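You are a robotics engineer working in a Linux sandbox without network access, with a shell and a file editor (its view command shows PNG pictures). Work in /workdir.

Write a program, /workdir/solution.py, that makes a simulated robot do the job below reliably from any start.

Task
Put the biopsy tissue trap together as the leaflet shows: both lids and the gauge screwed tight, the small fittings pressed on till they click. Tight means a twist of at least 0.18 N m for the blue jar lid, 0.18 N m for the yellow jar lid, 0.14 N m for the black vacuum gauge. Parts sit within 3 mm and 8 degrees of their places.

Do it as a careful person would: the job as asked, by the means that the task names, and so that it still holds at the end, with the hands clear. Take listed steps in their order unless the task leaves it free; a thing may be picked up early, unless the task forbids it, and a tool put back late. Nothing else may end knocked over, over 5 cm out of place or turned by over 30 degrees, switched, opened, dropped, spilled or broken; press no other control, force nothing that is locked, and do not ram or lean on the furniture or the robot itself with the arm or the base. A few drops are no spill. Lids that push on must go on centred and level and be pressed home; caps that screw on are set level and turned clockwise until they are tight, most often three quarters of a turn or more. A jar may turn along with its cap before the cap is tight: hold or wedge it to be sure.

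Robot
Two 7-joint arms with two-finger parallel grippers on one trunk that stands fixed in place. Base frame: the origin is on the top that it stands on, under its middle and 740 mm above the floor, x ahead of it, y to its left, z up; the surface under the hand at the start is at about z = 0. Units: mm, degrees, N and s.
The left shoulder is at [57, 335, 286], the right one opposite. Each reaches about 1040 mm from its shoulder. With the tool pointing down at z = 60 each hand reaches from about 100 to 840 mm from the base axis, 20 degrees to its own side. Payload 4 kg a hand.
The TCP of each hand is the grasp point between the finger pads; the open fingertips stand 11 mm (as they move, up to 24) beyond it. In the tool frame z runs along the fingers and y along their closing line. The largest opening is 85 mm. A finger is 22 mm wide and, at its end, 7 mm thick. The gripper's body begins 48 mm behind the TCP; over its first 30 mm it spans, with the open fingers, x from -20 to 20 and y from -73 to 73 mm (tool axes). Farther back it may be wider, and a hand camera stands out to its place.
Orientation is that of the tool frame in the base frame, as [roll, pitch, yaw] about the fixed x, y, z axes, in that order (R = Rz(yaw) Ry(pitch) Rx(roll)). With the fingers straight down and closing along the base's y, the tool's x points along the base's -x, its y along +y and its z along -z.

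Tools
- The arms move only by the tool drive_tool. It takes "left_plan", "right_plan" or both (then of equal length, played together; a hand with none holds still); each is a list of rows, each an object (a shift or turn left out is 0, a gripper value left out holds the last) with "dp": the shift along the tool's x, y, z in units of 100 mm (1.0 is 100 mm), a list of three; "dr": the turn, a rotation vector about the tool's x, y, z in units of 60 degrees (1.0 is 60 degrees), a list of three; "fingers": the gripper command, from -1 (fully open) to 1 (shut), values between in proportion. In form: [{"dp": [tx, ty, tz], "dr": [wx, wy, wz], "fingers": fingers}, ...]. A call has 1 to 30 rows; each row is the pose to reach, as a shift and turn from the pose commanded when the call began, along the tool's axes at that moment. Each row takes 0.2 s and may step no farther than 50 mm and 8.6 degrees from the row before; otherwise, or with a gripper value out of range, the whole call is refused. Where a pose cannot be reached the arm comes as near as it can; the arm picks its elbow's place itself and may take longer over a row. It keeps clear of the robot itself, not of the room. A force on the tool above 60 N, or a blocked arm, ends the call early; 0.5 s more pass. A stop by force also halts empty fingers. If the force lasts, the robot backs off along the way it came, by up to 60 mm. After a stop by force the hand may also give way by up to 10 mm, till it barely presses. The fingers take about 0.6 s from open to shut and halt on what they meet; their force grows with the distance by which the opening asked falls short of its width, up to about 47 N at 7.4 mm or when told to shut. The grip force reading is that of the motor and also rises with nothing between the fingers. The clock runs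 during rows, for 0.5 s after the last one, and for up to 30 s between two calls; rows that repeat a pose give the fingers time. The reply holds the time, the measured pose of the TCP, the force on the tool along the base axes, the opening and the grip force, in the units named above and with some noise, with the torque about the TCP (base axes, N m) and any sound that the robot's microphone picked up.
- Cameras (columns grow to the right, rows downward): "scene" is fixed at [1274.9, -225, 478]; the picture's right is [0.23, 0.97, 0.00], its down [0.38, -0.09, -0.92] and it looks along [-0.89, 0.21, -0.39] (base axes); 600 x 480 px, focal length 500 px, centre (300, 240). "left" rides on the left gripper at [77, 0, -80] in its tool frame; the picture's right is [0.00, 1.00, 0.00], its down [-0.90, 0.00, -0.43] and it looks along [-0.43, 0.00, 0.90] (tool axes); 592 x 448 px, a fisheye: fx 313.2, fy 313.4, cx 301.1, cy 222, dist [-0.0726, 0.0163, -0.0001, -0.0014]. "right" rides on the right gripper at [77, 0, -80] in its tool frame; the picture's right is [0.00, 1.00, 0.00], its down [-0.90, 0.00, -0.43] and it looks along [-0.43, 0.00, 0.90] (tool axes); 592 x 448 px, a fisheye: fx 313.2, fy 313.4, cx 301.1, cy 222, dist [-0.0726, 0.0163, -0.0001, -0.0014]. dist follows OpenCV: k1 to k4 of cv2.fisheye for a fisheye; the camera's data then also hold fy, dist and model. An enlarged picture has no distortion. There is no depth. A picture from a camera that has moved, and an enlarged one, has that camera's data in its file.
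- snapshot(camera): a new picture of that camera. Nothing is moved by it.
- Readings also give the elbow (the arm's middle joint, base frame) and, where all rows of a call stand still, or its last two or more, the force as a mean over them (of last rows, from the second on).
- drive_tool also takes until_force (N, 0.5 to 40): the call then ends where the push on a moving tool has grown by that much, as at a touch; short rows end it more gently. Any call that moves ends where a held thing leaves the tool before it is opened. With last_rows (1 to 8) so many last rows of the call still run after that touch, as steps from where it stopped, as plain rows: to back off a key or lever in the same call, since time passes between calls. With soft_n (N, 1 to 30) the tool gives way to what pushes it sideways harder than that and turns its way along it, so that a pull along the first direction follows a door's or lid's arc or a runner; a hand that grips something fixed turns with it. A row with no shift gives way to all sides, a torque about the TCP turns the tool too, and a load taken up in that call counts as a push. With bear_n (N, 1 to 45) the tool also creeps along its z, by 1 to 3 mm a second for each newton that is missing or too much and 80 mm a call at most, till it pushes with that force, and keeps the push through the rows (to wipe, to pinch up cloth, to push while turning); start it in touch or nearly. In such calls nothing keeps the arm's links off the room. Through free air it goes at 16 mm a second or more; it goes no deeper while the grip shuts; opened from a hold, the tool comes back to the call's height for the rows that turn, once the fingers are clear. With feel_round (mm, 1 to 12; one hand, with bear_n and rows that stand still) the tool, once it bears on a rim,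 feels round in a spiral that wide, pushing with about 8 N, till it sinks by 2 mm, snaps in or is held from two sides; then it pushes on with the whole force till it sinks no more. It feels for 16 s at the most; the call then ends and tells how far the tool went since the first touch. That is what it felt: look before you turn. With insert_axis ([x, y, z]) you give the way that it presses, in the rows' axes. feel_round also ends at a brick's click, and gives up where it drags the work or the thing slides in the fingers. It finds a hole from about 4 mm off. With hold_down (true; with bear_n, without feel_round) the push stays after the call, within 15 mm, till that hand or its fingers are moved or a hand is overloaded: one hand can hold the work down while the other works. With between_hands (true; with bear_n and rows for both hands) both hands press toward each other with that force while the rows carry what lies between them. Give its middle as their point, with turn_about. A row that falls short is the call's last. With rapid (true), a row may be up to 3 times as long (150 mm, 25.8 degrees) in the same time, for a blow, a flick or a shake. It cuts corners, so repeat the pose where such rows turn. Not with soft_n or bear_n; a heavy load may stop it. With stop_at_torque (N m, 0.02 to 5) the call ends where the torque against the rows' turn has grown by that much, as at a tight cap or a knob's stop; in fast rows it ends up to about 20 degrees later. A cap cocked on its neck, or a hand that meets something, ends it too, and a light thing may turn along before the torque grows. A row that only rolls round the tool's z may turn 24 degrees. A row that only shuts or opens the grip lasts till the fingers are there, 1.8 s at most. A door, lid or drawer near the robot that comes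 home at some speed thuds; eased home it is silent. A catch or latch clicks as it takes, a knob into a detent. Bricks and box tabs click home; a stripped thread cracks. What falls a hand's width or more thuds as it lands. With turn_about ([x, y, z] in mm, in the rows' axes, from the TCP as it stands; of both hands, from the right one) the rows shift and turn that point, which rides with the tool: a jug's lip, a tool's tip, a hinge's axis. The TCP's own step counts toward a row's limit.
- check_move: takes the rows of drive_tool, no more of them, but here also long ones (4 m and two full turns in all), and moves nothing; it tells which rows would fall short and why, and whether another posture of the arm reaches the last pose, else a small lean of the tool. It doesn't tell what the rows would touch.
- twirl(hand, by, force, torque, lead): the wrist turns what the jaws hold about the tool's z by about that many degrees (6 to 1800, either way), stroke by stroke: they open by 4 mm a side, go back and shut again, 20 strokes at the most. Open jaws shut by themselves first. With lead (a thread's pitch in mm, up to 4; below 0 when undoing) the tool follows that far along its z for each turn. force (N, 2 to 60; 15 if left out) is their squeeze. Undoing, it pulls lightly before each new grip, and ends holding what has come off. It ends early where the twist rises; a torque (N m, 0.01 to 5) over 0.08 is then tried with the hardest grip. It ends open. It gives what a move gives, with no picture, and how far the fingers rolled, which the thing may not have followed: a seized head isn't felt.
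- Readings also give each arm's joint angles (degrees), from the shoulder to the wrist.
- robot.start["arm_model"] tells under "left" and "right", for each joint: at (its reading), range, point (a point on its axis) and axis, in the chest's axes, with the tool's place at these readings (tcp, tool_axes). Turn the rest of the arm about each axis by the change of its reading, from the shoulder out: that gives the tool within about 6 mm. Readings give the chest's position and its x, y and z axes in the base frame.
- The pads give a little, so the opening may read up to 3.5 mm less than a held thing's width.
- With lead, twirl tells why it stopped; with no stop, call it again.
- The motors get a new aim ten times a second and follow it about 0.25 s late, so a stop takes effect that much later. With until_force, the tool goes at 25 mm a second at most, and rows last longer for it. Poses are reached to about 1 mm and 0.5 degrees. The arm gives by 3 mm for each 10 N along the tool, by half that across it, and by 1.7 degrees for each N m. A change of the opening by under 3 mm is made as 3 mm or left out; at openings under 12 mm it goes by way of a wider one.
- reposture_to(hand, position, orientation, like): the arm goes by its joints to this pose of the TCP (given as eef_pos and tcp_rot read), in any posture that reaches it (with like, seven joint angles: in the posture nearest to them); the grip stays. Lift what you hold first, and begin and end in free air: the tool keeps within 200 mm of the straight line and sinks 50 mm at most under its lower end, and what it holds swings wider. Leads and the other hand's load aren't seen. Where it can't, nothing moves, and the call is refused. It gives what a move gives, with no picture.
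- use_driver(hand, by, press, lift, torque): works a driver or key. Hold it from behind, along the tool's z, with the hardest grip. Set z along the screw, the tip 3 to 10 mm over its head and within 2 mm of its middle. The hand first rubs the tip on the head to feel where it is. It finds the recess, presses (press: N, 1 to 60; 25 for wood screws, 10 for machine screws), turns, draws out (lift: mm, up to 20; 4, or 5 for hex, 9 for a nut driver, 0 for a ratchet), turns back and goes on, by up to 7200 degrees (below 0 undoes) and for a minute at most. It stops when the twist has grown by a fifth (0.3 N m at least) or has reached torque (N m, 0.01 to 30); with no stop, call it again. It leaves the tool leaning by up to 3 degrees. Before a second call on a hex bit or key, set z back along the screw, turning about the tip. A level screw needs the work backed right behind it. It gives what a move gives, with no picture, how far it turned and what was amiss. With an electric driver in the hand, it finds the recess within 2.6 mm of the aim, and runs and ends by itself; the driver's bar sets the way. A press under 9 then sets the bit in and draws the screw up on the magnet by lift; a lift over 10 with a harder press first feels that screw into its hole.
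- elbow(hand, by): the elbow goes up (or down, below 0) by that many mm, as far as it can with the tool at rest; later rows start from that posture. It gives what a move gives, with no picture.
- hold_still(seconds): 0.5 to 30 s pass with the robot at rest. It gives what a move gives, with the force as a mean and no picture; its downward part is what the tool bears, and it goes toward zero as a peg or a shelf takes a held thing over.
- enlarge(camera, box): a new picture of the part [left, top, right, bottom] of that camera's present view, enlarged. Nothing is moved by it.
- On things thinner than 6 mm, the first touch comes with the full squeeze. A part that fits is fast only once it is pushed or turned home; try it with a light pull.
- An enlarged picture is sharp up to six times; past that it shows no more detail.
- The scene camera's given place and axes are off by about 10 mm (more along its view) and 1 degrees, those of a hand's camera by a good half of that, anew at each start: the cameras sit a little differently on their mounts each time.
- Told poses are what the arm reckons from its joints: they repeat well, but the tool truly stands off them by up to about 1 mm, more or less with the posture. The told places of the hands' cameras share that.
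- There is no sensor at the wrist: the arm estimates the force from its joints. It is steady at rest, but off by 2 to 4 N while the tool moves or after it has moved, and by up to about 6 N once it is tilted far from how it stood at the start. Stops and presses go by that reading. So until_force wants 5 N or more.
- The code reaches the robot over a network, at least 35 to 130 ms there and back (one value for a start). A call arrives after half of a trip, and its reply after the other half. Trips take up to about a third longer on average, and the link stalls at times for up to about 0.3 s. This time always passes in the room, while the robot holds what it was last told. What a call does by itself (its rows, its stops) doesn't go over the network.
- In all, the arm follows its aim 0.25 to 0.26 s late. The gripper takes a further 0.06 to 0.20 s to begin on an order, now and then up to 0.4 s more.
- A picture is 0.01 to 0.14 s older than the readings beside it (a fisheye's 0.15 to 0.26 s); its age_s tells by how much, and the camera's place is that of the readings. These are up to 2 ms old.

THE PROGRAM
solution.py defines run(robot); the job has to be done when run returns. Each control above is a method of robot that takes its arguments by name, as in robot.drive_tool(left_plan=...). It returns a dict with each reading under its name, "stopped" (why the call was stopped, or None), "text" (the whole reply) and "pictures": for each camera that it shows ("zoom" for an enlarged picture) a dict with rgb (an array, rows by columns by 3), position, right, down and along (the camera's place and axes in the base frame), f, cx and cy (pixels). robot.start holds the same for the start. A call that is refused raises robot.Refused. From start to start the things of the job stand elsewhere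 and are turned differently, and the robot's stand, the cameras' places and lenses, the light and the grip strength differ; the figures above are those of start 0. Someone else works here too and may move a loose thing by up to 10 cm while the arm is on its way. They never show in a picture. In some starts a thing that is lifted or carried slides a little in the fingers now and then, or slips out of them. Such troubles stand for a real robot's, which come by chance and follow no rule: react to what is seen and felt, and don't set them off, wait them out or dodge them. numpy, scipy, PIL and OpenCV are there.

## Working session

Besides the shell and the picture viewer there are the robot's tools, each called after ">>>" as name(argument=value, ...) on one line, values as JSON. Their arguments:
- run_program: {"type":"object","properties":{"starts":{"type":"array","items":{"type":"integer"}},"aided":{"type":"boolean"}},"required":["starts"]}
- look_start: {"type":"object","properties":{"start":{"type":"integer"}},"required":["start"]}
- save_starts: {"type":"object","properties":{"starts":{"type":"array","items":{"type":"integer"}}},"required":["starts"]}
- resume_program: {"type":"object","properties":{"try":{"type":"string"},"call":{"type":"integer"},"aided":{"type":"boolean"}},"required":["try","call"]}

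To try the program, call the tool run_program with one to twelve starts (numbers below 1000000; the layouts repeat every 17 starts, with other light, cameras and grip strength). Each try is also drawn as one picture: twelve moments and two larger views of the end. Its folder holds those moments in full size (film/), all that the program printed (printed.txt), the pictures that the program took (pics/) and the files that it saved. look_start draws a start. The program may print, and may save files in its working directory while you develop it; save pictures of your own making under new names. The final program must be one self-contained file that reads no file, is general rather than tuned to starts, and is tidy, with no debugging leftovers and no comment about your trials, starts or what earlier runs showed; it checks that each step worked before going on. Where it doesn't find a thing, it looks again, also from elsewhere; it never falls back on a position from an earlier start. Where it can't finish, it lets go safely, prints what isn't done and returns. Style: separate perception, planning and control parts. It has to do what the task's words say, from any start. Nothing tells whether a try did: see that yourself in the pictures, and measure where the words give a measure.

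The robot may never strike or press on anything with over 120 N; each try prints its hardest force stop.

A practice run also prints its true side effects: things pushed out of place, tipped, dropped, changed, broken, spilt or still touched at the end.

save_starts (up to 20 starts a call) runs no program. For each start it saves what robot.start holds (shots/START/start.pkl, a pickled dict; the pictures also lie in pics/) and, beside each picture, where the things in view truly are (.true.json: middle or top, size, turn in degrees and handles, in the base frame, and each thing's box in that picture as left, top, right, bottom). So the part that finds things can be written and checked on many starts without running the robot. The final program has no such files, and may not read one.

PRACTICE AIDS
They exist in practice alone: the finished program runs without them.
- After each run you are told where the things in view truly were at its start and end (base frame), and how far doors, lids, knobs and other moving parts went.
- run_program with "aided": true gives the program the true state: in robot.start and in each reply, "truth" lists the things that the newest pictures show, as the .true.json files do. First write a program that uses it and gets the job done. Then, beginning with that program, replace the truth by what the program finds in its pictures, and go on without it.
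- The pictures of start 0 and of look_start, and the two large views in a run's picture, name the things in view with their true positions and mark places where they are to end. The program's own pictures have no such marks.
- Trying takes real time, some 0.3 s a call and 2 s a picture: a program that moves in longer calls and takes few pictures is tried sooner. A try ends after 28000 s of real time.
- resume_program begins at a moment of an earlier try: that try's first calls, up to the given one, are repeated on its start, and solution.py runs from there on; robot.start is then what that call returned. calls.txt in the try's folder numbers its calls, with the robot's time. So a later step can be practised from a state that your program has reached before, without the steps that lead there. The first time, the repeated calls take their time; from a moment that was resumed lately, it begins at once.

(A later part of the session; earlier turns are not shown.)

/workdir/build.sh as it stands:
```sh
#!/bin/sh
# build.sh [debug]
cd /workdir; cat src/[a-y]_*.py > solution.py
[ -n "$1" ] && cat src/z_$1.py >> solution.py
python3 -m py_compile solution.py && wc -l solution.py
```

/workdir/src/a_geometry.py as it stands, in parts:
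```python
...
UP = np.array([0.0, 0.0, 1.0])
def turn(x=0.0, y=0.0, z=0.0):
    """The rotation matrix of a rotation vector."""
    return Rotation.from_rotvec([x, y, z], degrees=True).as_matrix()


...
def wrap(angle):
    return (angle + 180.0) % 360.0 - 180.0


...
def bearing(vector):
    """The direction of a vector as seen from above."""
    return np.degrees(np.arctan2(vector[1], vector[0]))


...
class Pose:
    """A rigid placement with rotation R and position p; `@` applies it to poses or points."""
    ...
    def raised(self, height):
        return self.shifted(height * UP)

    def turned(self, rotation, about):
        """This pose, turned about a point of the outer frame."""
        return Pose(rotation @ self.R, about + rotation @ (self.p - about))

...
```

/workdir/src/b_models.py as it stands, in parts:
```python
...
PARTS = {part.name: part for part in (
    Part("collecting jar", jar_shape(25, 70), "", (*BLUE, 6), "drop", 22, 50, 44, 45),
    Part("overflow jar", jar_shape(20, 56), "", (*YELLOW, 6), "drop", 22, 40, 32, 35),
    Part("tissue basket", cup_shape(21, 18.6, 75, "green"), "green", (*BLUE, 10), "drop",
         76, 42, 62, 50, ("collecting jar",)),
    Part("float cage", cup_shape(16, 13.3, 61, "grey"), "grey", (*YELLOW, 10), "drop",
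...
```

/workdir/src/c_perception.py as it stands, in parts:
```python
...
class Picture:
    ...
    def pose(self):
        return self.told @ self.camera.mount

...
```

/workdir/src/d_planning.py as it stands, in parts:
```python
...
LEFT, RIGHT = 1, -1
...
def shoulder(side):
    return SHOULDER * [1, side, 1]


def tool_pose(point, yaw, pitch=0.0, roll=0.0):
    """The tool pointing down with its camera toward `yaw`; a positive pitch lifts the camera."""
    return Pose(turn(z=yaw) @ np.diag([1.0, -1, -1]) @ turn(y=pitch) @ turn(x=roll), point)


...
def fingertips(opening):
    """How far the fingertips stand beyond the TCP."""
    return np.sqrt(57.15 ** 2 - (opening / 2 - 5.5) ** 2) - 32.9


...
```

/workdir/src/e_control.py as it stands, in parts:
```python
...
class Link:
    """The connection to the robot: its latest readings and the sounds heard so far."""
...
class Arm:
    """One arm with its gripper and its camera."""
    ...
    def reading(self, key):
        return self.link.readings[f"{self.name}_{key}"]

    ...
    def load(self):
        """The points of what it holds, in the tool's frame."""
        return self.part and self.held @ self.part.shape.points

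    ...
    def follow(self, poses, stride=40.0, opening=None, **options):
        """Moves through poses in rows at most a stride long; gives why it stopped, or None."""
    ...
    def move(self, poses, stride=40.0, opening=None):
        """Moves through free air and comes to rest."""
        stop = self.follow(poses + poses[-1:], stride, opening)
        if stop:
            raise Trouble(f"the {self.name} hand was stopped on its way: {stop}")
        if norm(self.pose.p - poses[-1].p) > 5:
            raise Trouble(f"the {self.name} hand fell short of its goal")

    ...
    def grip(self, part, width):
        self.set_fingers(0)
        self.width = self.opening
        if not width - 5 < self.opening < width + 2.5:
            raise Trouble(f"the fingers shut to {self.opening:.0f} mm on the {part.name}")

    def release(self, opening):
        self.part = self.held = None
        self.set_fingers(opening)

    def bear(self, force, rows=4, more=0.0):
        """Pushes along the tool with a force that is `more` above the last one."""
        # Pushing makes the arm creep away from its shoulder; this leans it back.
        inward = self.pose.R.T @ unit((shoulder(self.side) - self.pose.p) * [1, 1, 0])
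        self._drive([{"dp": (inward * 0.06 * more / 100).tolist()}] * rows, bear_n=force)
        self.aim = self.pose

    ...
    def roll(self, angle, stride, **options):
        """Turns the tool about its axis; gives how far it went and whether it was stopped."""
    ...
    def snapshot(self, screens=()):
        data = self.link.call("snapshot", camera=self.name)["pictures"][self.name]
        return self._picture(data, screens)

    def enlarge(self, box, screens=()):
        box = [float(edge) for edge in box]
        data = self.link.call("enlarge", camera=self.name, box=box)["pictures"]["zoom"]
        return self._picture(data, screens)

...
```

```bash
cd /workdir && for n in 012 013 014 015 016 017; do echo "--- $n: $(wc -l < runs/${n}_start0/printed.txt) lines"; sed -n '/^def run/,$p' runs/${n}_start0/solution.py | cut -c1-200 | head -14; done 2>/dev/null | head -90
```

```text
--- 012: 17 lines
def run(robot):
    g=Rig(robot); L,A=g.L,g.Rt
    tg=S(-42,30)
    for stroke in range(2):
        still(A,4,bear_n=2)
        p=A.p; still(A,2,fc(72))
        A.drive([{'dr':[0,0,-(i+1)*20/60]} for i in range(14)],v=False)
        A.go(np.r_[tg[:2],p[2]-2],hold=1); still(A,2,1)
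        still(A,5,bear_n=30)
        if stroke==0:
            A.drive([{'dr':[0,0,(i+1)*10/60]} for i in range(28)],bear_n=30,stop_at_torque=.3); yaws(g,'blue','collecting')
        else:
          for k in range(10):
            A.drive([{'dr':[0,0,(i+1)*4/60]} for i in range(7)],bear_n=30); yaws(g,'blue','collecting')
--- 013: 28 lines
def run(robot):
    g=Rig(robot); L,A=g.L,g.Rt
    tg=S(-42,30)
    still(A,4,bear_n=2)
    still(A,2,fc(72))
    A.drive([{'dr':[0,0,-(i+1)*20/60]} for i in range(14)],v=False)
    A.go(np.r_[tg[:2],95],hold=1); still(A,2,1)
    still(A,5,bear_n=30)
    for k in range(12):
        A.drive([{'dr':[0,0,(i+1)*4/60]} for i in range(6)],bear_n=30); yaws(g,'blue','collecting')
    film(g,tg+[0,0,60],70)
--- 014: 55 lines
def run(robot):
    g=Rig(robot); L,A=g.L,g.Rt
    tg=S(-42,30)
    mz(A)
    r=A.call('hold_still',seconds=3); print(r['text'][-900:])
    still(A,4,bear_n=2); mz(A)
    still(A,2,fc(72)); mz(A)
    A.drive([{'dr':[0,0,-(i+1)*20/60]} for i in range(14)],v=False); mz(A)
    A.drive([{'dr':[0,0,(i+1)*4/60]} for i in range(3)],v=False); mz(A)
    A.go(np.r_[tg[:2],96],hold=1); still(A,2,1); mz(A)
    still(A,5,bear_n=45); mz(A); rel(g,'blue','collecting')
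    for k in range(4):
        A.drive([{'dr':[0,0,(i+1)*4/60]} for i in range(6)],bear_n=45); rel(g,'blue','collecting')
    mz(A)
--- 015: 21 lines
def run(robot):
    g=Rig(robot); L,A=g.L,g.Rt
    tg=S(-42,30)
    still(A,4,bear_n=2,v=False); still(A,2,fc(72),v=False)
    A.drive([{'dr':[0,0,-(i+1)*20/60]} for i in range(14)],v=False)
    for T in (.12,.18,.22,.26,.3,.35,.4):
        A.go(np.r_[tg[:2],96],hold=1); still(A,2,1,v=False)
        still(A,5,bear_n=30,v=False); print('T',T)
        A.drive([{'dr':[0,0,(i+1)*2/60]} for i in range(16)],bear_n=30,stop_at_torque=T); rel(g,'blue','collecting')
        still(A,4,bear_n=2,v=False); still(A,2,fc(72),v=False)
--- 016: 28 lines
def run(robot):
    g=Rig(robot); L,A=g.L,g.Rt
    A.go(A.p+[0,0,70],v=False)
    A.go([480,40,170],down(40))
    pick(A,[540.5,120.5],22,17,46,60,lift=150)
    tg=S(42,30)[:2]
    A.go(np.r_[tg,150],down(50+135),hold=1)
    A.go(np.r_[tg,96],hold=1); A.fine(np.r_[tg,96])
    dz(A,14,7,until_force=8); rel(g,'yellow','overflow')
    still(A,5,bear_n=25); rel(g,'yellow','overflow')
    for k in range(3):
        r=roll(A,270,10,bear_n=28,stop_at_torque=.08); rel(g,'yellow','overflow')
        if r['stopped']: break
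        still(A,4,bear_n=2,v=False); z=A.p[2]; still(A,2,fc(60),v=False)
--- 017: 38 lines
def run(robot):
    g=Rig(robot); L,A=g.L,g.Rt
    A.go(A.p+[0,0,100],v=False)
    A.go([430,-20,260],down(130),hold=1)
    for T in (.02,.04,.06,.08,.12,.04,.06,.08): print('air',quiet(A,8,2,T))
    A.go([430,-20,260],down(130),hold=1)
    R=np.array([[0,0,-1],[1,0,0],[0,-1,0.]]).T
    L.call('reposture_to',hand='left',position=[430,110,209],orientation=[float(x) for x in Rot.from_matrix(R).as_euler('xyz',degrees=True)])
    L.follow([(np.array([430,110-k*12.2,209.]),R) for k in range(1,11)],v=True); still(L,2,1)
    print(rel(g,'blue','collecting'))
    def relax(): still(A,2,fc(66),v=False); still(A,2,1,v=False)
    for T in (.2,.3,.4):
        relax(); print(quiet(A,15,1,T),rel(g,'blue','collecting'))
    for T in (.1,.2,.3,.4,.5):
```

```bash
cd /workdir && for n in 013 014 015 016 017; do echo "--- $n"; cut -c1-135 runs/${n}_start0/printed.txt | grep -v "^left_\|^chest\|^right_[jeo]" | tail -30; done; sed -n '/^def run/,$p' runs/014_start0/solution.py | tail -12 | cut -c1-160;  sed -n '/^def run/,$p' runs/017_start0/solution.py | tail -8 | cut -c1-160
```

```text
--- 013
199.6 r drive p=[409.3 -36.8  89.4] y=-99.8 F=[2.7, 2.8, 0.9] Mz=0.32 op=55.2 ff=43.8
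201.0 r drive p=[408.8 -37.   88. ] y=-99.7 F=[1.4, 1.2, 0.5] Mz=0.27 op=72.0 ff=0.0
208.1 r drive p=[409.7 -37.8  94.8] y=-179.9 F=[0.4, 2.2, -0.8] Mz=0.19 op=55.9 ff=46.2
209.7 r drive p=[410.3 -36.9  94.4] y=-179.9 F=[-3.3, -2.9, 30.3] Mz=0.27 op=55.9 ff=46.9
211.5 r drive p=[410.4 -36.6  94.1] y=156.6 F=[-1.1, -2.6, 30.4] Mz=0.21 op=55.9 ff=46.5
      [(115.0, 41.0, [6.0, 76.0]), (44.0, 84.0, [68.0, 99.0])]
213.5 r drive p=[410.2 -36.7  93.9] y=132.9 F=[-3.6, -3.4, 30.2] Mz=0.47 op=55.9 ff=47.0
      [(109.0, 41.0, [6.0, 76.0]), (21.0, 83.0, [68.0, 99.0])]
215.5 r drive p=[410.3 -36.1  93.5] y=109.2 F=[-3.0, -3.8, 30.5] Mz=0.58 op=55.9 ff=46.7
      [(91.0, 41.0, [6.0, 76.0]), (-3.0, 83.0, [68.0, 99.0])]
217.5 r drive p=[410.  -36.2  93.5] y=84.8 F=[-4.8, -3.5, 30.8] Mz=0.4 op=55.9 ff=46.2
      [(69.0, 41.0, [6.0, 76.0]), (-27.0, 83.0, [68.0, 99.0])]
219.4 r drive p=[409.9 -36.5  93.5] y=61.0 F=[-5.3, -2.9, 30.4] Mz=0.34 op=55.9 ff=46.3
      [(45.0, 41.0, [6.0, 76.0]), (-51.0, 83.0, [68.0, 99.0])]
221.4 r drive p=[409.9 -36.3  93.6] y=37.1 F=[-5.9, -2.6, 31.2] Mz=0.48 op=55.9 ff=46.6
      [(21.0, 41.0, [6.0, 76.0]), (-75.0, 83.0, [67.0, 99.0])]
223.3 r drive p=[410.2 -36.2  93.6] y=13.0 F=[-6.2, -3.4, 29.7] Mz=0.52 op=55.9 ff=46.4
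      [(-3.0, 41.0, [6.0, 76.0]), (-99.0, 83.0, [67.0, 99.0])]
225.3 r drive p=[410.4 -35.6  93.6] y=-11.0 F=[-5.4, -0.9, 29.3] Mz=0.68 op=55.9 ff=46.7
      [(-27.0, 41.0, [6.0, 76.0]), (-123.0, 83.0, [67.0, 99.0])]
227.3 r drive p=[410.4 -35.8  93.6] y=-35.2 F=[-6.1, -2.8, 29.2] Mz=0.47 op=55.9 ff=46.8
      [(-51.0, 41.0, [6.0, 76.0]), (-147.0, 83.0, [67.0, 99.0])]
229.2 r drive p=[410.3 -35.9  93.6] y=-59.0 F=[-6.0, -1.3, 28.7] Mz=0.42 op=55.9 ff=45.5
      [(-75.0, 41.0, [6.0, 76.0]), (-171.0, 83.0, [68.0, 99.0])]
231.2 r drive p=[410.5 -35.7  93.6] y=-83.3 F=[-6.3, -3.0, 31.3] Mz=0.51 op=55.9 ff=46.6
      [(-99.0, 41.0, [6.0, 76.0]), (165.0, 83.0, [68.0, 99.0])]
233.1 r drive p=[410.8 -35.6  93.6] y=-107.1 F=[-5.5, -1.0, 29.8] Mz=0.51 op=55.9 ff=46.7
      [(-123.0, 41.0, [6.0, 76.0]), (141.0, 83.0, [68.0, 99.0])]
--- 014
251.0 r drive p=[409.4 -38.3  92.9] y=-107.7 F=[0.7, 1.0, 0.9] Mz=0.23 op=71.5 ff=0.1
   Mz 0.22 [0.22, 0.22, 0.22, 0.22, 0.23]
   Mz 0.12 [0.13, 0.12, 0.13, 0.12, 0.12]
   Mz 0.2 [0.2, 0.21, 0.2, 0.2, 0.2]
276.5 r drive p=[410.  -36.9  96.4] y=160.4 F=[0.4, 1.2, -0.2] Mz=0.23 op=55.9 ff=46.3
   Mz 0.23 [0.23, 0.23, 0.23, 0.21, 0.23]
283.7 r drive p=[410.9 -36.2  93.2] y=160.4 F=[-4.1, -6.2, 41.9] Mz=0.14 op=55.9 ff=46.8
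   Mz 0.21 [0.2, 0.21, 0.21, 0.2, 0.21]
   rel -96.0 140.0 -124.0 [67.0, 99.0] stand [411.0, 15.0, 16.0] 124.0
291.4 r drive p=[410.5 -36.1  93.1] y=137.3 F=[-2.8, -6.3, 41.5] Mz=0.76 op=55.9 ff=46.9
   rel -96.0 117.0 -147.0 [68.0, 99.0] stand [411.0, 15.0, 16.0] 124.0
293.4 r drive p=[410.1 -36.4  86.7] y=112.9 F=[-3.7, -5.7, 37.4] Mz=0.49 op=55.2 ff=43.7
   rel -96.0 98.0 -166.0 [68.0, 99.0] stand [411.0, 15.0, 16.0] 124.0
295.3 r drive p=[409.9 -35.4  79.2] y=89.2 F=[-3.0, -5.4, 40.4] Mz=0.39 op=54.7 ff=43.6
   rel -96.0 77.0 173.0 [67.0, 99.0] stand [411.0, 15.0, 16.0] 124.0
297.2 r drive p=[410.6 -33.8  69.6] y=65.0 F=[-3.4, -0.3, 34.0] Mz=0.36 op=54.7 ff=42.9
   rel -96.0 53.0 149.0 [68.0, 99.0] stand [411.0, 15.0, 16.0] 124.0
   Mz 0.2 [0.22, 0.2, 0.19, 0.2, 0.19]
304.6 r drive p=[411.9 -34.3  62.4] y=75.8 F=[-4.8, -1.9, 39.5] Mz=0.15 op=55.2 ff=43.3
   rel -94.0 61.0 155.0 [68.0, 99.0] stand [411.0, 15.0, 16.0] 124.0
   Mz 0.37 [0.36, 0.38, 0.37]
309.5 r drive p=[411.1 -34.   61.5] y=87.7 F=[-4.0, -2.5, 43.4] Mz=-0.09 op=55.9 ff=45.0
   rel -85.0 72.0 157.0 [68.0, 99.0] stand [411.0, 15.0, 16.0] 124.0
   Mz 0.11 [0.09, 0.12, 0.13]
314.2 r drive p=[410.5 -33.8  61.6] y=100.0 F=[-6.1, -2.6, 43.7] Mz=0.02 op=56.4 ff=44.7
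   rel -75.0 84.0 159.0 [68.0, 99.0] stand [411.0, 15.0, 16.0] 124.0
   Mz 0.15 [0.14, 0.16, 0.16]
318.9 r drive p=[410.2 -33.8  61.3] y=112.0 F=[-5.1, -4.0, 44.3] Mz=0.23 op=56.4 ff=43.9
   rel -63.0 96.0 159.0 [68.0, 99.0] stand [411.0, 15.0, 16.0] 124.0
   Mz 0.26 [0.25, 0.26, 0.27]
--- 015
T 0.12
246.1 r drive p=[409.9 -36.1  94.9] y=171.3 F=[-0.3, 1.2, 1.4] Mz=0.11 op=55.9 ff=46.7 stopped in row 2 (right hand): the torque grew b
   rel -96.0 137.0 -127.0 [68.0, 99.0] stand [411.0, 15.0] 124.0
T 0.18
254.5 r drive p=[409.9 -36.4  95.1] y=170.5 F=[-0.7, 1.3, 1.9] Mz=0.19 op=55.9 ff=46.8 stopped in row 2 (right hand): the torque grew b
   rel -96.0 136.0 -128.0 [68.0, 99.0] stand [411.0, 15.0] 124.0
T 0.22
263.2 r drive p=[411.  -36.4  95.1] y=167.2 F=[-0.3, -0.6, 1.7] Mz=0.31 op=55.9 ff=46.8 stopped in row 3 (right hand): the torque grew 
   rel -96.0 132.0 -132.0 [68.0, 99.0] stand [411.0, 15.0] 124.0
T 0.26
275.2 r drive p=[409.4 -36.5  94.9] y=146.0 F=[1.3, 0.0, 1.4] Mz=0.35 op=55.9 ff=46.4 stopped in row 12 (right hand): the torque grew b
   rel -96.0 110.0 -154.0 [68.0, 99.0] stand [411.0, 15.0] 124.0
T 0.3
287.4 r drive p=[410.4 -37.5  94.7] y=114.8 F=[-3.6, -5.0, 29.0] Mz=0.47 op=55.9 ff=46.7
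   rel -96.0 79.0 175.0 [68.0, 99.0] stand [411.0, 15.0] 124.0
T 0.35
300.8 r drive p=[409.4 -36.4  94.5] y=82.8 F=[-5.1, -5.1, 31.6] Mz=0.45 op=55.9 ff=46.7
   rel -96.0 46.0 142.0 [67.0, 99.0] stand [411.0, 15.0] 124.0
T 0.4
313.6 r drive p=[409.6 -36.3  94.6] y=50.8 F=[-5.6, -1.9, 29.4] Mz=0.31 op=55.9 ff=46.4
   rel -96.0 14.0 110.0 [67.0, 99.0] stand [411.0, 15.0] 124.0
--- 016
323.5 r drive p=[540.7 120.4  26.3] y=59.9 F=[0.7, -0.2, -0.3] Mz=0.24 op=46.5 ff=46.3
333.2 r drive p=[362.8  32.5  85.8] y=-174.7 F=[0.3, 1.5, 2.3] Mz=0.25 op=46.5 ff=46.3 stopped in row 7 (right hand): touch
   rel -133.0 -25.0 108.0 [60.0, 91.0] 0 stand [411.0, 15.0] 124.0
335.0 r drive p=[363.2  33.4  85.4] y=-174.6 F=[-1.6, -1.6, 25.2] Mz=0.25 op=46.5 ff=46.4
   rel -133.0 -25.0 108.0 [60.0, 91.0] 0 stand [411.0, 15.0] 124.0
336.1 r drive p=[363.6  33.2  85.6] y=-176.7 F=[-0.2, -0.2, 2.2] Mz=0.34 op=46.5 ff=47.2 stopped in row 2 (right hand): the torque grew
   rel -140.0 -27.0 113.0 [60.0, 91.0] 0 stand [411.0, 15.0] 124.0
T 0.08 30
347.1 r drive p=[363.4  32.9  81.6] y=77.8 F=[0.5, 1.0, 1.2] Mz=0.16 op=45.5 ff=46.1 stopped in row 3 (right hand): the torque grew by 
   rel -142.0 -28.0 114.0 [60.0, 91.0] 0 stand [411.0, 15.0] 124.0
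T 0.12 30
356.0 r drive p=[363.2  33.8  80.5] y=72.3 F=[0.3, 0.3, 1.0] Mz=0.22 op=45.5 ff=44.4 stopped in row 5 (right hand): the torque grew by 
   rel -148.0 -33.0 115.0 [60.0, 91.0] 1 stand [411.0, 15.0] 124.0
T 0.16 30
368.2 r drive p=[364.2  34.3  75.1] y=48.3 F=[-3.9, -2.9, 28.3] Mz=0.31 op=45.5 ff=42.8
   rel -173.0 -58.0 115.0 [59.0, 91.0] 1 stand [411.0, 15.0] 124.0
T 0.2 30
377.8 r drive p=[363.7  34.6  81. ] y=77.4 F=[0.5, -0.4, 3.0] Mz=0.3 op=46.0 ff=45.9 stopped in row 3 (right hand): the torque grew by 
   rel -177.0 -60.0 117.0 [59.0, 91.0] 1 stand [411.0, 15.0] 124.0
T 0.24 42
389.0 r drive p=[364.9  35.4  66.7] y=48.1 F=[-2.4, -2.8, 38.3] Mz=0.27 op=45.5 ff=44.7
   rel 156.0 -87.0 117.0 [58.0, 90.0] 1 stand [411.0, 15.0] 124.0
T 0.28 42
401.5 r drive p=[363.9  34.6  79.1] y=48.4 F=[-4.0, -5.2, 42.3] Mz=0.37 op=45.3 ff=46.1
   rel 126.0 -117.0 117.0 [58.0, 90.0] 1 stand [411.0, 15.0] 124.0
T 0.32 42
414.7 r drive p=[364.3  35.2  76.3] y=48.1 F=[-3.8, -6.3, 41.8] Mz=0.09 op=45.3 ff=45.8
   rel 96.0 -146.0 118.0 [58.0, 90.0] 1 stand [411.0, 15.0] 124.0
--- 017
<frozen runpy>:88: UserWarning: Gimbal lock detected. Setting third angle to zero since it is not possible to uniquely determine all an
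336.9 l repos p=[430.6 110.3 208.9] y=90.1 F=[-1.3, -3.6, -4.1] Mz=-0.17 op=40.5 ff=0.1
340.1 l drive p=[432.5  -3.5 206.8] y=89.6 F=[2.4, 15.0, -2.9] Mz=-0.26 op=43.7 ff=16.7
341.3 l drive p=[432.8  -4.  207.1] y=89.5 F=[1.7, 16.0, -3.5] Mz=-0.31 op=43.2 ff=45.0
(-96.0, -172.0, 60.0)
343.6 r drive p=[430.3 -35.4 258.5] y=130.2 F=[-0.2, 0.1, 0.5] Mz=0.21 op=65.5 ff=0.1 right hand out of reach, approached as far as the
T=0.2 turned 15.0 stop=True Mz=0.42  (-5.0, -44.0, -2.0)
T=0.3 turned 15.1 stop=False Mz=0.27  (-5.0, -44.0, -2.0)
T=0.4 turned 14.8 stop=False Mz=0.3  (-5.0, -44.0, -2.0)
undo T=0.1 turned -9.6 stop=False Mz=0.29  (-5.0, -44.0, -2.0)
undo T=0.2 turned -9.9 stop=False Mz=0.23  (-5.0, -44.0, -2.0)
undo T=0.3 turned -9.8 stop=False Mz=0.15  (-5.0, -44.0, -2.0)
undo T=0.4 turned -10.2 stop=False Mz=0.27  (-5.0, -44.0, -2.0)
undo T=0.5 turned -9.8 stop=False Mz=0.21  (-5.0, -44.0, -2.0)
398.7 r drive p=[429.9 -35.3 258.9] y=164.9 F=[1.4, 0.9, -0.8] Mz=0.17 op=0.0 ff=35.8
(-5.0, -44.0, -2.0)
T=0.04 turned 4.4 stop=True Mz=0.27  (-5.0, -44.0, -2.0)
T=0.06 turned 17.1 stop=True Mz=0.35  (-5.0, -44.0, -2.0)
T=0.08 turned 1.4 stop=True Mz=0.21  (-5.0, -44.0, -2.0)
T=0.1 turned 0.7 stop=True Mz=0.21  (-5.0, -44.0, -2.0)
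T=0.12 turned 19.9 stop=False Mz=0.33  (-5.0, -44.0, -2.0)
T=0.15 turned 19.9 stop=False Mz=0.29  (-5.0, -44.0, -2.0)
T=0.18 turned 20.3 stop=False Mz=0.26  (-5.0, -44.0, -2.0)
T=0.21 turned 20.0 stop=False Mz=0.26  (-5.0, -44.0, -2.0)
T=0.25 turned 20.0 stop=False Mz=0.28  (-5.0, -44.0, -2.0)
T=0.3 turned 19.9 stop=False Mz=0.09  (-5.0, -44.0, -2.0)
T=0.4 turned 7.8 stop=True Mz=0.44  (-5.0, -44.0, -2.0)
T=0.5 turned 19.9 stop=False Mz=0.13  (-5.0, -44.0, -2.0)
T=0.7 turned 19.9 stop=False Mz=0.14  (-5.0, -44.0, -2.0)
T=0.9 turned 20.0 stop=False Mz=0.1  (-5.0, -44.0, -2.0)
    r=A.call('hold_still',seconds=3); print(r['text'][-900:])
    still(A,4,bear_n=2); mz(A)
    still(A,2,fc(72)); mz(A)
    A.drive([{'dr':[0,0,-(i+1)*20/60]} for i in range(14)],v=False); mz(A)
    A.drive([{'dr':[0,0,(i+1)*4/60]} for i in range(3)],v=False); mz(A)
    A.go(np.r_[tg[:2],96],hold=1); still(A,2,1); mz(A)
    still(A,5,bear_n=45); mz(A); rel(g,'blue','collecting')
    for k in range(4):
        A.drive([{'dr':[0,0,(i+1)*4/60]} for i in range(6)],bear_n=45); rel(g,'blue','collecting')
    mz(A)
    for k in range(4):
        A.drive([{'dr':[0,0,-(i+1)*4/60]} for i in range(3)],bear_n=45); rel(g,'blue','collecting'); mz(A,3)
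    def relax(): still(A,2,fc(66),v=False); still(A,2,1,v=False)
    for T in (.2,.3,.4):
        relax(); print(quiet(A,15,1,T),rel(g,'blue','collecting'))
    for T in (.1,.2,.3,.4,.5):
        relax(); print('undo',quiet(A,-10,1,T),rel(g,'blue','collecting'))
    roll(A,-30,3); print(rel(g,'blue','collecting'))
    for T in (.04,.06,.08,.1,.12,.15,.18,.21,.25,.3,.4,.5,.7,.9):
        relax(); print(quiet(A,20,1,T),rel(g,'blue','collecting'))
```

```bash
cd /workdir && for n in 018 019 020 021; do echo "--- $n"; sed -n '/^def run/,$p' runs/${n}_start0/solution.py | cut -c1-150 | sed -n 3,12p; cut -c1-125 runs/${n}_start0/printed.txt | grep -v "^left_\|^chest\|^right_[jeo]" | grep -i "rel\|T=\|T \|turned" | tail -16; done
```

```text
--- 018
    A.go(A.p+[0,0,100],v=False)
    A.go([430,-20,260],down(130),hold=1)
    still(L,2,-1)
    R=np.array([[0,0,-1],[1,0,0],[0,-1,0.]]).T
    L.call('reposture_to',hand='left',position=[430,110,209],orientation=[float(x) for x in Rot.from_matrix(R).as_euler('xyz',degrees=True)])
    L.follow([(np.array([430,110-k*12.2,209.]),R) for k in range(1,11)],v=True); still(L,2,1)
    print(rel(g,'blue','collecting'))
    def relax(): still(A,2,fc(66),v=False); still(A,2,1,v=False)
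    for T in (.2,.3):
        relax(); print(quiet(A,15,1,T),rel(g,'blue','collecting'))
undo T=0.3 turned -1.2 stop=True Mz=0.26  (-95.0, -171.0, 62.0)
undo T=0.4 turned -9.5 stop=False Mz=-0.07  (-86.0, -170.0, 62.0)
undo T=0.5 turned -10.0 stop=False Mz=0.07  (-75.0, -171.0, 62.0)
T=0.12 turned 1.3 stop=True Mz=0.24  (-47.0, -171.0, 62.0)
T=0.12 turned 12.6 stop=True Mz=0.19  (-59.0, -171.0, 63.0)
T=0.15 turned 9.3 stop=True Mz=0.39  (-69.0, -171.0, 62.0)
T=0.15 turned 8.9 stop=True Mz=0.16  (-78.0, -171.0, 62.0)
T=0.18 turned 1.8 stop=True Mz=0.27  (-80.0, -171.0, 62.0)
T=0.21 turned 2.0 stop=True Mz=0.34  (-81.0, -172.0, 62.0)
T=0.25 turned 1.1 stop=True Mz=0.29  (-82.0, -172.0, 63.0)
T=0.3 turned 14.3 stop=True Mz=0.36  (-95.0, -173.0, 62.0)
T=0.4 turned 1.6 stop=True Mz=0.31  (-96.0, -174.0, 62.0)
T=0.5 turned 1.2 stop=True Mz=0.4  (-96.0, -175.0, 62.0)
T=0.7 turned 1.6 stop=True Mz=0.36  (-95.0, -177.0, 62.0)
T=0.9 turned 2.4 stop=True Mz=0.31  (-96.0, -178.0, 62.0)
T=1.2 turned 19.2 stop=False Mz=0.73  (-96.0, -179.0, 62.0)
--- 019
    A.go(A.p+[0,0,70],v=False)
    A.go([480,40,170],down(40))
    pick(A,[540.5,120.5],22,17,46,60,lift=150)
    tg=S(42,30)[:2]
    A.go(np.r_[tg,150],down(50+135),hold=1)
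    A.go(np.r_[tg,96],hold=1); A.fine(np.r_[tg,96])
    dz(A,14,7,until_force=8); print(rel(g,'yellow','overflow'))
    def regrip(back,z,N):
        still(A,4,bear_n=2,v=False); still(A,2,fc(60),v=False)
        if back: roll(A,-back,20,v=False)
335.7 r drive p=[363.1  33.   88.3] y=-175.1 F=[0.5, 0.3, -1.4] Mz=0.21 op=46.5 ff=46.6 stopped in row 7 (right hand): touch
--- 020
    A.go([400,60,260],down(40))
    pick(A,[269.5,141.1],30,14,38,45,lift=150)
    tg=S(-30,-46)[:2]
    A.go(np.r_[tg+[0,60],150],down(90)); A.go(np.r_[tg,150],down(90),hold=1)
    A.go(np.r_[tg,72],hold=1); A.fine(np.r_[tg,72])
    dz(A,18,9,until_force=8); print(rel(g,'gauge','stand'))
    def regrip(back,N):
        still(A,3,bear_n=2,v=False); z=A.p[2]; still(A,2,fc(48),v=False)
        if back: roll(A,-back,20,v=False)
        A.go(np.r_[tg,z],hold=1); still(A,2,1,v=False); still(A,3,bear_n=N,v=False)
435.2 r drive p=[466.5  15.1  59.9] y=90.3 F=[0.0, 1.4, 1.8] Mz=0.21 op=38.0 ff=46.7 stopped in row 9 (right hand): touch
604.2 l drive p=[433.7  64.6  52.2] y=33.9 F=[0.8, 1.1, -1.1] Mz=-0.03 op=25.5 ff=46.5 stopped in row 9 (left hand): touch
--- 021
    press(L,S(-78,-46)[:2],55,-56); tr(g,'barb')
    L.go(L.p+[0,0,120],v=False); L.go([330,380,350],down(0),f=-1)
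    tg=S(-30,-46)[:2]
    A.go(np.r_[tg,200],down(70),f=fc(48)); 
    for k in range(6):
        A.go(np.r_[tg,59],down(70),hold=1); still(A,2,1,v=False)
        r=roll(A,70,5,stop_at_torque=.4); print(rel(g,'gauge','stand'))
        still(A,2,fc(48),v=False)
        if r['stopped']: print(r['text'][-300:]); break
    A.go(np.r_[tg,200])
624.1 l drive p=[493.5 -24.7  79.6] y=-55.9 F=[-0.6, 0.0, 0.2] Mz=-0.02 op=0.0 ff=37.1 stopped in row 8 (left hand): touch
670.4 r drive p=[466.4  14.3  59. ] y=52.6 F=[0.2, -0.6, -0.2] Mz=0.15 op=37.5 ff=46.0 stopped in row 5 (right hand): the tor
right joints allow a turn about the tool's z of: [230.0, -210.0]
stopped in row 5 (right hand): the torque grew by the amount asked; the commanded pose is now the measured one
690.9 r drive p=[ 589.9 -151.1   37.2] y=108.2 F=[-0.3, 0.6, 1.3] Mz=0.32 op=17.7 ff=47.3 stopped in row 3 (right hand): touc
704.6 r drive p=[ 595.5 -168.2   32.9] y=107.9 F=[-2.0, 1.4, 0.6] Mz=0.1 op=17.7 ff=46.5 stopped in row 4 (right hand): touch
['stopped', 'text', 'right hand would fall short', 'truth', 'pictures'] right hand would fall short: row 3 (row 3: joint 4 at
```

```bash
cd /workdir && sed -n '/^def run/,$p' runs/018_start0/solution.py | cut -c1-150 | tail -8; cut -c1-100 runs/018_start0/printed.txt | grep "T=" | head -6;  sed -n '/^def run/,$p' runs/019_start0/solution.py | cut -c1-170 | tail -9; cut -c1-110 runs/019_start0/printed.txt | tail -24 | grep -v " drive " ; grep -n "def quiet" -A6 runs/018_start0/solution.py | cut -c1-170
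```

```text
    def relax(): still(A,2,fc(66),v=False); still(A,2,1,v=False)
    for T in (.2,.3):
        relax(); print(quiet(A,15,1,T),rel(g,'blue','collecting'))
    for T in (.15,.2,.3,.4,.5):
        relax(); print('undo',quiet(A,-10,1,T),rel(g,'blue','collecting'))
    roll(A,-30,3); print(rel(g,'blue','collecting'))
    for T in (.12,.12,.15,.15,.18,.21,.25,.3,.4,.5,.7,.9,1.2):
        relax(); print(quiet(A,20,1,T),rel(g,'blue','collecting'))
T=0.2 turned 0.4 stop=True Mz=0.19  (-96.0, -172.0, 62.0)
T=0.3 turned 0.7 stop=True Mz=0.21  (-96.0, -172.0, 62.0)
undo T=0.15 turned -0.4 stop=True Mz=0.16  (-96.0, -172.0, 62.0)
undo T=0.2 turned -0.5 stop=True Mz=0.35  (-95.0, -172.0, 62.0)
undo T=0.3 turned -1.2 stop=True Mz=0.26  (-95.0, -171.0, 62.0)
undo T=0.4 turned -9.5 stop=False Mz=-0.07  (-86.0, -170.0, 62.0)
    regrip(270,81,30)
    for k in range(3): roll(A,30,6,bear_n=30); print(rel(g,'yellow','overflow'))
    regrip(0,81,42)
    for k in range(2): roll(A,30,10,bear_n=42); print(rel(g,'yellow','overflow'))
    regrip(0,81,30)
    A.drive([{'dp':[0,k*.01,0]} for k in (1,2,3)],bear_n=30)
    for k in range(2): roll(A,20,5,bear_n=30); print(rel(g,'yellow','overflow'),rel(g,'yellow','stand')[1::4])
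    still(A,4,bear_n=2,v=False); still(A,2,fc(60),v=False)
    A.go(np.r_[tg,190]); A.go([400,-100,330])
(114.0, 101.0, [363.0, 34.0, 70.0], [54.0, 86.0], 0, [363.0, 34.0, 34.0])
(85.0, 100.0, [363.0, 34.0, 70.0], [54.0, 85.0], 0, [363.0, 34.0, 34.0])
(62.0, 93.0, [363.0, 34.0, 69.0], [54.0, 85.0], 0, [363.0, 34.0, 34.0])
(60.0, 70.0, [363.0, 34.0, 69.0], [54.0, 85.0], 0, [363.0, 34.0, 34.0])
(58.0, 52.0, [363.0, 34.0, 69.0], [54.0, 85.0], 0, [363.0, 34.0, 34.0])
(56.0, 25.0, [363.0, 34.0, 69.0], [54.0, 85.0], 0, [363.0, 34.0, 34.0])
(51.0, 1.0, [363.0, 35.0, 69.0], [53.0, 85.0], 1, [363.0, 34.0, 34.0])
(47.0, -25.0, [364.0, 35.0, 69.0], [53.0, 85.0], 1, [363.0, 34.0, 34.0])
(46.0, -45.0, [363.0, 34.0, 69.0], [54.0, 85.0], 0, [363.0, 34.0, 34.0]) (124.0, [411.0, 15.0, 16.0])
(47.0, -65.0, [364.0, 33.0, 69.0], [53.0, 85.0], 1, [363.0, 34.0, 34.0]) (124.0, [411.0, 15.0, 16.0])
130:def quiet(A,by,step,T,**kw):
131-    n=int(np.ceil(abs(by)/step)); y=split(A.R)[0]
132-    r=A.rig.robot.drive_tool(**{A.name+'_plan':[{'dr':[0,0,(i+1)*by/n/60]} for i in range(n)]},stop_at_torque=T,**kw); A.rig.r=r; A.cmd=None
133-    return f"T={T} turned {wrap(y-split(A.R)[0]):.1f} stop={bool(r['stopped'])} Mz={A.get('moment')[2]} "+' '.join(l for l in r['text'].split('\n') if 'heard' in l)
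134-def run(robot):
135-    g=Rig(robot); L,A=g.L,g.Rt
136-    A.go(A.p+[0,0,100],v=False)
```

```bash
cd /workdir && grep -v "^\[[0-9 ]*\]     " runs/029_start2/log.txt | sed -n '/===== yellow lid/,/===== check valve/p' | cut -c1-150; awk -F'[][ ]+' '$2>=290 && $2<=306' runs/029_start2/log.txt | cut -c1-120; python3 - <<'E'
import pickle
d=pickle.load(open('/workdir/runs/029_start2/state_07.pkl','rb')); print(d['start']['truth'][0], d['scene']['stand'])
E
```

```text
[257 455] ===== yellow lid real 583
[259 460] check_part yellow lid True 0.90 moved [0.  0.1 0.1] err [-0.8 -0.7 -0.4] tilt 0.0/0
[260 460] take yellow lid left yaw 0 lean 0 op 66 None
[262 463] check_part yellow lid True 0.81 moved [-0.3 -0.1  0.1] err [-1.  -0.8 -0.4] tilt 0.0/0
[267 469] centre 3 [0.24, 0.15, -0.52] rot [-0.   0.2  0. ]
[272 476] held yellow lid 0.86 foot [ 0.6  0.8 27. ] moved [ 0.9  0.9 -1.1] rot [ 0.  -0.5 -0. ] err [-1.2 -1.4  1.4] tilt 0.5/0
[272 476] check_stand True 0.85 [434.5  33.9  -0.9] yaw -55.2 moved [-0.2 -0.4  0.4]
[272 476] seat yellow lid [ 0.9 -0.   0. ]
[276 481] centre 3 [0.32, 0.05, 0.31] rot [-0.1 -0.  -0. ]
[277 482] insert yellow lid True foot-seat [ 0.1 -0.2  8.7] F [-1.5  1.2  5.1]
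[282 488] check_stand True 0.86 [434.4  34.6  -0.7] yaw -55.3 moved [-0.   0.7  0.2]
[282 488] mounted yellow lid 0.89 [ 1.1 -0.3  8.7] err [-0.5 -1.   1.2] tilt 0.3/0
[292 517] stroke yellow lid 270 at 24: 269 False
[299 537] stroke yellow lid 270 at 24: 270 False
[306 547] stroke yellow lid 45 at 42: 45 False
[313 558] stroke yellow lid 45 at 42: 44 False
[320 568] stroke yellow lid 45 at 42: 44 False
[325 575] check_stand True 0.84 [434.8  35.2  -1. ] yaw -55.3 moved [ 0.4  0.6 -0.3]
[325 575] mounted yellow lid 0.90 [0.2 1.1 3. ] err [-0.5  0.2  1.2] tilt 0.3/0
[325 575] ===== check valve real 733
[290 512]     l 4 {'bear_n': 2} [484.1  16.2  82.7] F [0.1 1.7 3.1] Mz 0.04 op 46.4
[291 513]     l 2  [482.9  16.1  81.4] F [-0.4  0.7  0.8] Mz 0.04 op 58.4
[292 517]     l 13  [483.3  15.6  81.6] F [-0.1  0.8 -0.4] Mz 0.06 op 58.4
[292 517] stroke yellow lid 270 at 24: 269 False
[293 518]     l 2  [483.5  16.1  83.7] F [-0.3  0.9 -0.3] Mz -0.03 op 58.4
[294 520]     l 2  [483.5  16.2  83.7] F [-0.1  0.8 -0.1] Mz -0.03 op 46.4
[295 522]     l 5 {'bear_n': 24} [484.6  15.9  83. ] F [-4.7  2.1 22.8] Mz -0.05 op 46.4
[296 530]     l 18 {'bear_n': 24} [485.8  16.5  79.2] F [-5.2  5.6 24.4] Mz 0.26 op 46.4
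[297 531]     l 4 {'bear_n': 2} [484.1  16.   79.7] F [ 0.  -0.6  3.8] Mz 0.09 op 46.4
[298 532]     l 2  [483.5  16.4  79.1] F [-0.8  0.8  1.2] Mz 0.13 op 58.4
[299 537]     l 13  [483.7  15.9  79.3] F [-0.3  0.2  0.1] Mz -0.04 op 58.4
[299 537] stroke yellow lid 270 at 24: 270 False
[300 538]     l 2  [482.7  16.3  80.4] F [0.2 0.8 0.2] Mz -0.04 op 58.4
[301 540]     l 2  [482.9  16.3  80.7] F [0.3 0.5 0.2] Mz 0.0 op 46.4
[302 542]     l 5 {'bear_n': 42} [485.   15.1  71. ] F [-5.6  2.2 27.6] Mz 0.25 op 46.4
[303 543]     l 6 {'bear_n': 42} [484.1  16.   47.4] F [-5.8  2.  23.3] Mz 0.4 op 45.6
[304 545]     l 4 {'bear_n': 2} [483.9  16.1  47.9] F [ 0.  -0.3  2.7] Mz 0.28 op 45.2
[305 546]     l 2  [483.4  16.1  46.5] F [-0.5 -0.6  0.6] Mz 0.24 op 58.0
[306 547]     l 3  [483.4  16.7  46. ] F [-0.4 -0.3  0.9] Mz 0.13 op 58.0
[306 547] stroke yellow lid 45 at 42: 45 False
{'name': 'trap stand', 'centre': [436.0, 35.0, 16.0], 'size': [200.0, 132.0, 31.0], 'yaw': -55.0, 'tilt': 0, 'foot_top_z': [0.0, 31.0]} ('Pose', array([[ 5.69480179e-01,  8.22005057e-01, -1.10550935e-04],
       [-8.22005063e-01,  5.69480167e-01, -1.23644433e-04],
       [-3.86797841e-05,  1.61286483e-04,  9.99999986e-01]]), array([434.83941066,  35.17926494,  -0.97829555]))
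```

```bash
cd /workdir && cat > src/z_exp.py <<'E'


# ---- experiment ----
import pickle
np.set_printoptions(precision=2, suppress=True, linewidth=200)
def run(robot):
    d = pickle.load(open("/workdir/runs/029_start2/state_07.pkl", "rb"))
    class Proxy:
        start = d["start"]
        def __getattr__(self, k): return getattr(robot, k)
    link = Link(Proxy()); link.readings.update(robot.hold_still(seconds=0.5))
    arm = Arm(link, "left", LEFT); part = PARTS["yellow lid"]
    stand = Pose(turn(z=-55.3), [434.4, 34.6, 0])
    def tr(tag):
        T = {t["name"]: t for t in robot.snapshot(camera="scene")["truth"]}
        l, j, s = T["yellow jar lid"], T["overflow jar"], T["trap stand"]
        print(f"{tag:18s} rel {wrap(l['yaw'] - j['yaw']):.0f} jar {j['yaw']:.0f} tilt {j['tilt']} z {j['foot_top_z']} stand {s['centre']} {s['yaw']} {s['tilt']}",
              "p", arm.pose.p, "F", arm.reading("ft_force"), "M", arm.reading("moment"), "op", arm.opening)
    tr("start")
    axis = np.array([483.5, 16.2, 0]); pivot = axis + 14 * UP
    point = axis + (53.7 + 2 + fingertips(46)) * UP
    ahead = bearing(point - shoulder(LEFT))
    yaw = min((-55.3, 124.7), key=lambda y: abs(wrap(y - ahead)))
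    now = arm.yaw
    arm.roll(wrap(now - ahead) - wrap(yaw + 15 - ahead), 22)
    for tilt, V in ((5, 10), (7, 10), (7, 10), (9, 10), (9, 0), (11, 10)):
        start = tool_pose(point, yaw + 15)
        arm.move([start]); arm.grip(part, 46)
        lean = turn(*tilt * stand.R[:, 0])
        goal = start.turned(lean, pivot).raised(1.5 - 0.3 * V)
        arm.follow([goal, goal], 3); tr(f"tilt {tilt} V {V}")
        went, stopped = arm.roll(30, 2, stop_at_torque=0.45); tr(f" roll {went:.0f} {stopped}")
        back = Pose(start.R @ turn(z=went), point)
        arm.follow([back, back], 3); arm.release(58); tr("  free")
    print(link.sounds)
E
./build.sh exp
```

```text
2058 solution.py
```

>>> resume_program(try="runs/029_start2", call=299, aided=true)

```text
start 2: the program ran to its end; ended at 616 s after 57 calls; force stops 0; side effects: none; picture: runs/030_start2/film.png
truly, at the start (base frame, mm): trap stand middle [436.0, 35.0, 16.0], turned -55.0 degrees; collecting jar middle [168.0, -154.0, 39.0], turned 45.0 degrees; overflow jar middle [239.0, -83.0, 32.0], turned 45.0 degrees; green tissue basket middle [231.0, -216.0, 42.0], turned 45.0 degrees; white float cage middle [341.0, -53.0, 31.0], turned 147.0 degrees; orange float middle [505.0, 194.0, 18.0], turned 45.0 degrees; grey link pipe middle [793.0, 120.0, 20.0], turned -113.0 degrees; blue jar lid middle [296.0, -281.0, 20.0], turned 45.0 degrees; yellow jar lid middle [575.0, -73.0, 16.0], turned 123.0 degrees; purple check valve middle [617.0, 266.0, 13.0], turned -93.0 degrees; white air filter middle [560.0, 340.0, 19.0], turned 168.0 degrees; silver hose barb middle [615.0, 106.0, 20.0], turned 45.0 degrees; black vacuum gauge middle [566.0, 156.0, 17.0], turned 45.0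 degrees; red regulator knob middle [519.0, 291.0, 9.0], turned -138.0 degrees; brass silencer middle [589.0, 235.0, 13.0], turned 136.0 degrees; trap leaflet middle [287.0, 241.0, 133.0], turned 45.0 degrees
truly, at the end (base frame, mm): trap stand middle [436.0, 34.0, 16.0], turned -55.0 degrees; collecting jar middle [436.0, 87.0, 41.0], turned -119.0 degrees; overflow jar middle [485.0, 17.0, 34.0], turned 165.0 degrees; green tissue basket middle [436.0, 87.0, 48.0], turned -120.0 degrees; white float cage middle [484.0, 17.0, 41.0], turned -93.0 degrees; orange float middle [484.0, 17.0, 28.0], turned 164.0 degrees; grey link pipe middle [793.0, 120.0, 20.0], turned -113.0 degrees; blue jar lid middle [436.0, 87.0, 84.0], turned 72.0 degrees; yellow jar lid middle [485.0, 17.0, 70.0], turned 65.0 degrees; purple check valve middle [615.0, 266.0, 13.0], turned 178.0 degrees; white air filter middle [560.0, 340.0, 19.0], turned 168.0 degrees; silver hose barb middle [615.0, 106.0, 20.0], turned 45.0 degrees; black vacuum gauge middle [566.0, 156.0, 17.0], turned 45.0 degrees; red regulator knob middle [519.0, 291.0, 9.0], turned -138.0 degrees; brass silencer middle [587.0, 234.0, 13.0], turned -159.0 degrees; trap fittings tray middle [622.0, 170.0, 6.0], turned 45.0 degrees
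 p [483.6  15.8  76.8] F [-0.3, 0.4, 0.1] M [-0.16, -0.03, 0.17] op 58.4
tilt 7 V 10        rel -85 jar -57 tilt 8 z [5.0, 67.0] stand [436.0, 34.0, 16.0] -55.0 0 p [477.   12.2  76.1] F [1.4, 2.7, 4.1] M [0.34, 0.16, 0.02] op 45.6
 roll 30 False     rel -86 jar -86 tilt 8 z [5.0, 68.0] stand [436.0, 34.0, 16.0] -55.0 0 p [477.3  12.4  76.1] F [0.2, 4.1, 5.0] M [0.12, -0.16, 0.04] op 45.6
  free             rel -85 jar -87 tilt 0 z [6.0, 62.0] stand [436.0, 34.0, 16.0] -55.0 0 p [482.1  15.3  74.7] F [-1.3, 0.8, -0.4] M [-0.07, -0.05, 0.01] op 58.4
tilt 7 V 10        rel -85 jar -87 tilt 8 z [5.0, 67.0] stand [436.0, 34.0, 16.0] -55.0 0 p [477.6  11.8  77. ] F [-1.2, 2.4, 5.7] M [0.08, 0.04, 0.01] op 46.0
 roll 30 False     rel -85 jar -117 tilt 8 z [5.0, 67.0] stand [436.0, 34.0, 16.0] -55.0 0 p [477.8  12.2  77. ] F [0.2, 2.3, 5.9] M [0.21, 0.08, 0.16] op 46.0
  free             rel -85 jar -117 tilt 0 z [6.0, 62.0] stand [436.0, 34.0, 16.0] -55.0 0 p [482.2  15.1  74.2] F [-0.4, -0.4, 0.0] M [0.08, -0.04, 0.14] op 58.8
tilt 9 V 10        rel -86 jar -116 tilt 10 z [4.0, 69.0] stand [436.0, 34.0, 16.0] -55.0 0 p [475.8  10.5  76.4] F [-0.8, 1.1, 5.4] M [0.08, -0.02, 0.07] op 46.0
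 roll 30 False     rel -91 jar -141 tilt 10 z [5.0, 68.0] stand [436.0, 34.0, 16.0] -55.0 0 p [476.1  10.9  76.4] F [-0.4, 2.4, 5.4] M [0.08, 0.05, -0.06] op 46.0
  free             rel -91 jar -142 tilt 0 z [6.0, 62.0] stand [436.0, 34.0, 16.0] -55.0 0 p [481.9  15.1  74.3] F [0.6, 0.2, 1.1] M [0.05, 0.19, 0.05] op 58.8
tilt 9 V 0         rel -91 jar -143 tilt 10 z [6.0, 68.0] stand [436.0, 34.0, 16.0] -55.0 0 p [475.1  10.9  77. ] F [2.4, 2.2, 0.4] M [-0.03, 0.16, 0.04] op 45.6
 roll 30 False     rel -90 jar -174 tilt 10 z [4.0, 69.0] stand [436.0, 34.0, 16.0] -55.0 0 p [475.4  10.6  77. ] F [1.0, 3.0, 3.1] M [0.06, -0.15, 0.04] op 45.6
  free             rel -91 jar -174 tilt 0 z [6.0, 62.0] stand [436.0, 34.0, 16.0] -55.0 0 p [482.5  15.9  77. ] F [0.2, -0.4, 1.0] M [0.08, 0.04, 0.03] op 58.4
tilt 11 V 10       rel -89 jar -175 tilt 12 z [4.0, 70.0] stand [436.0, 34.0, 16.0] -55.0 0 p [474.    9.3  78.7] F [-0.2, 1.9, 7.4] M [0.21, 0.32, -0.03] op 46.0
 roll 30 False     rel -99 jar 165 tilt 12 z [4.0, 70.0] stand [436.0, 34.0, 16.0] -55.0 0 p [473.7   9.9  78.6] F [-0.9, 1.9, 8.1] M [-0.12, 0.17, 0.04] op 46.0
  free             rel -100 jar 165 tilt 0 z [6.0, 62.0] stand [436.0, 34.0, 16.0] -55.0 0 p [483.6  15.7  76.8] F [0.2, -0.4, 1.5] M [-0.02, 0.14, -0.03] op 58.4
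[]
```

```bash
cd /workdir && head -5 runs/030_start2/printed.txt | cut -c1-200; for s in 0 28 20 2; do echo -n "$s: "; grep "6 {'bear_n': 42}" runs/029_start$s/log.txt | sed 's/.*} \[[-0-9. ]* \([-0-9.]*\) *\] F \[[-0-9. ]* \([-0-9.]*\) *\].*/z\1 F\2/' | paste -sd' '; done
python3 - <<'E'
s=open('/workdir/src/z_exp.py').read()
a=s.index("    for tilt, V in"); b=s.index("    print(link.sounds)")
s=s[:a]+'''    for z, V in ((56, 45), (52, 45), (50, 45), (50, 45)):
        start = tool_pose(axis + z * UP, yaw + 15)
        arm.move([start], 10); arm.grip(part, 46); print("ff", arm.reading("finger_force"))
        for k in range(2): arm.bear(V, 5); tr(f"bear {V}")
        went, stopped = arm.roll(30, 4, bear_n=V); tr(f" roll {went:.0f} {stopped}")
        if z == 52:
            robot.enlarge(camera="scene", box=[250, 190, 410, 330]); robot.snapshot(camera="left")
        arm.bear(2); arm.release(58); arm.roll(-went, 22); tr("  free")
'''+s[b:]
s=s.replace('''    tr("start")''','''    tr("start"); print([t for t in robot.snapshot(camera="scene")["truth"] if "yellow" in t["name"]])''')
open('/workdir/src/z_exp.py','w').write(s)
E
./build.sh exp
```

```text
start              rel -86 jar -26 tilt 0 z [6.0, 62.0] stand [436.0, 34.0, 16.0] -55.0 0 p [483.9  16.2  78.9] F [-0.7, 0.0, 0.0] M [0.02, 0.02, -0.04] op 58.4
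tilt 5 V 10        rel -85 jar -27 tilt 5 z [5.0, 66.0] stand [436.0, 34.0, 16.0] -55.0 0 p [479.5  13.   77.9] F [-1.5, 2.3, 5.7] M [-0.06, 0.02, 0.02] op 46.0
 roll 30 False     rel -85 jar -57 tilt 5 z [6.0, 65.0] stand [436.0, 34.0, 16.0] -55.0 0 p [479.7  13.   78. ] F [-0.8, 1.4, 5.0] M [-0.03, -0.07, 0.02] op 46.0
  free             rel -85 jar -57 tilt 0 z [6.0, 62.0] stand [436.0, 34.0, 16.0] -55.0 0 p [483.6  15.8  76.8] F [-0.3, 0.4, 0.1] M [-0.16, -0.03, 0.17] op 58.4
tilt 7 V 10        rel -85 jar -57 tilt 8 z [5.0, 67.0] stand [436.0, 34.0, 16.0] -55.0 0 p [477.   12.2  76.1] F [1.4, 2.7, 4.1] M [0.34, 0.16, 0.02] op 45.6
0: z86.9 F41.5 z93.1 F43.4 z88.8 F z57.1 F37.8 z50.2 F24.4 z57.9 F
28: z87.2 F38.6 z93.4 F43.3 z86.8 F z75.8 F41.4 z49.5 F30.4 z47.2 F26.8
20: z86.5 F38.8 z93.2 F41.5 z83.8 F33.5 z62.7 F27.8 z81.1 F43.2 z59.5 F
2: z88.5 F40.5 z61.8 F z62.5 F31.3 z47.4 F23.3 z48.5 F z58.1 F34.9
2057 solution.py
```

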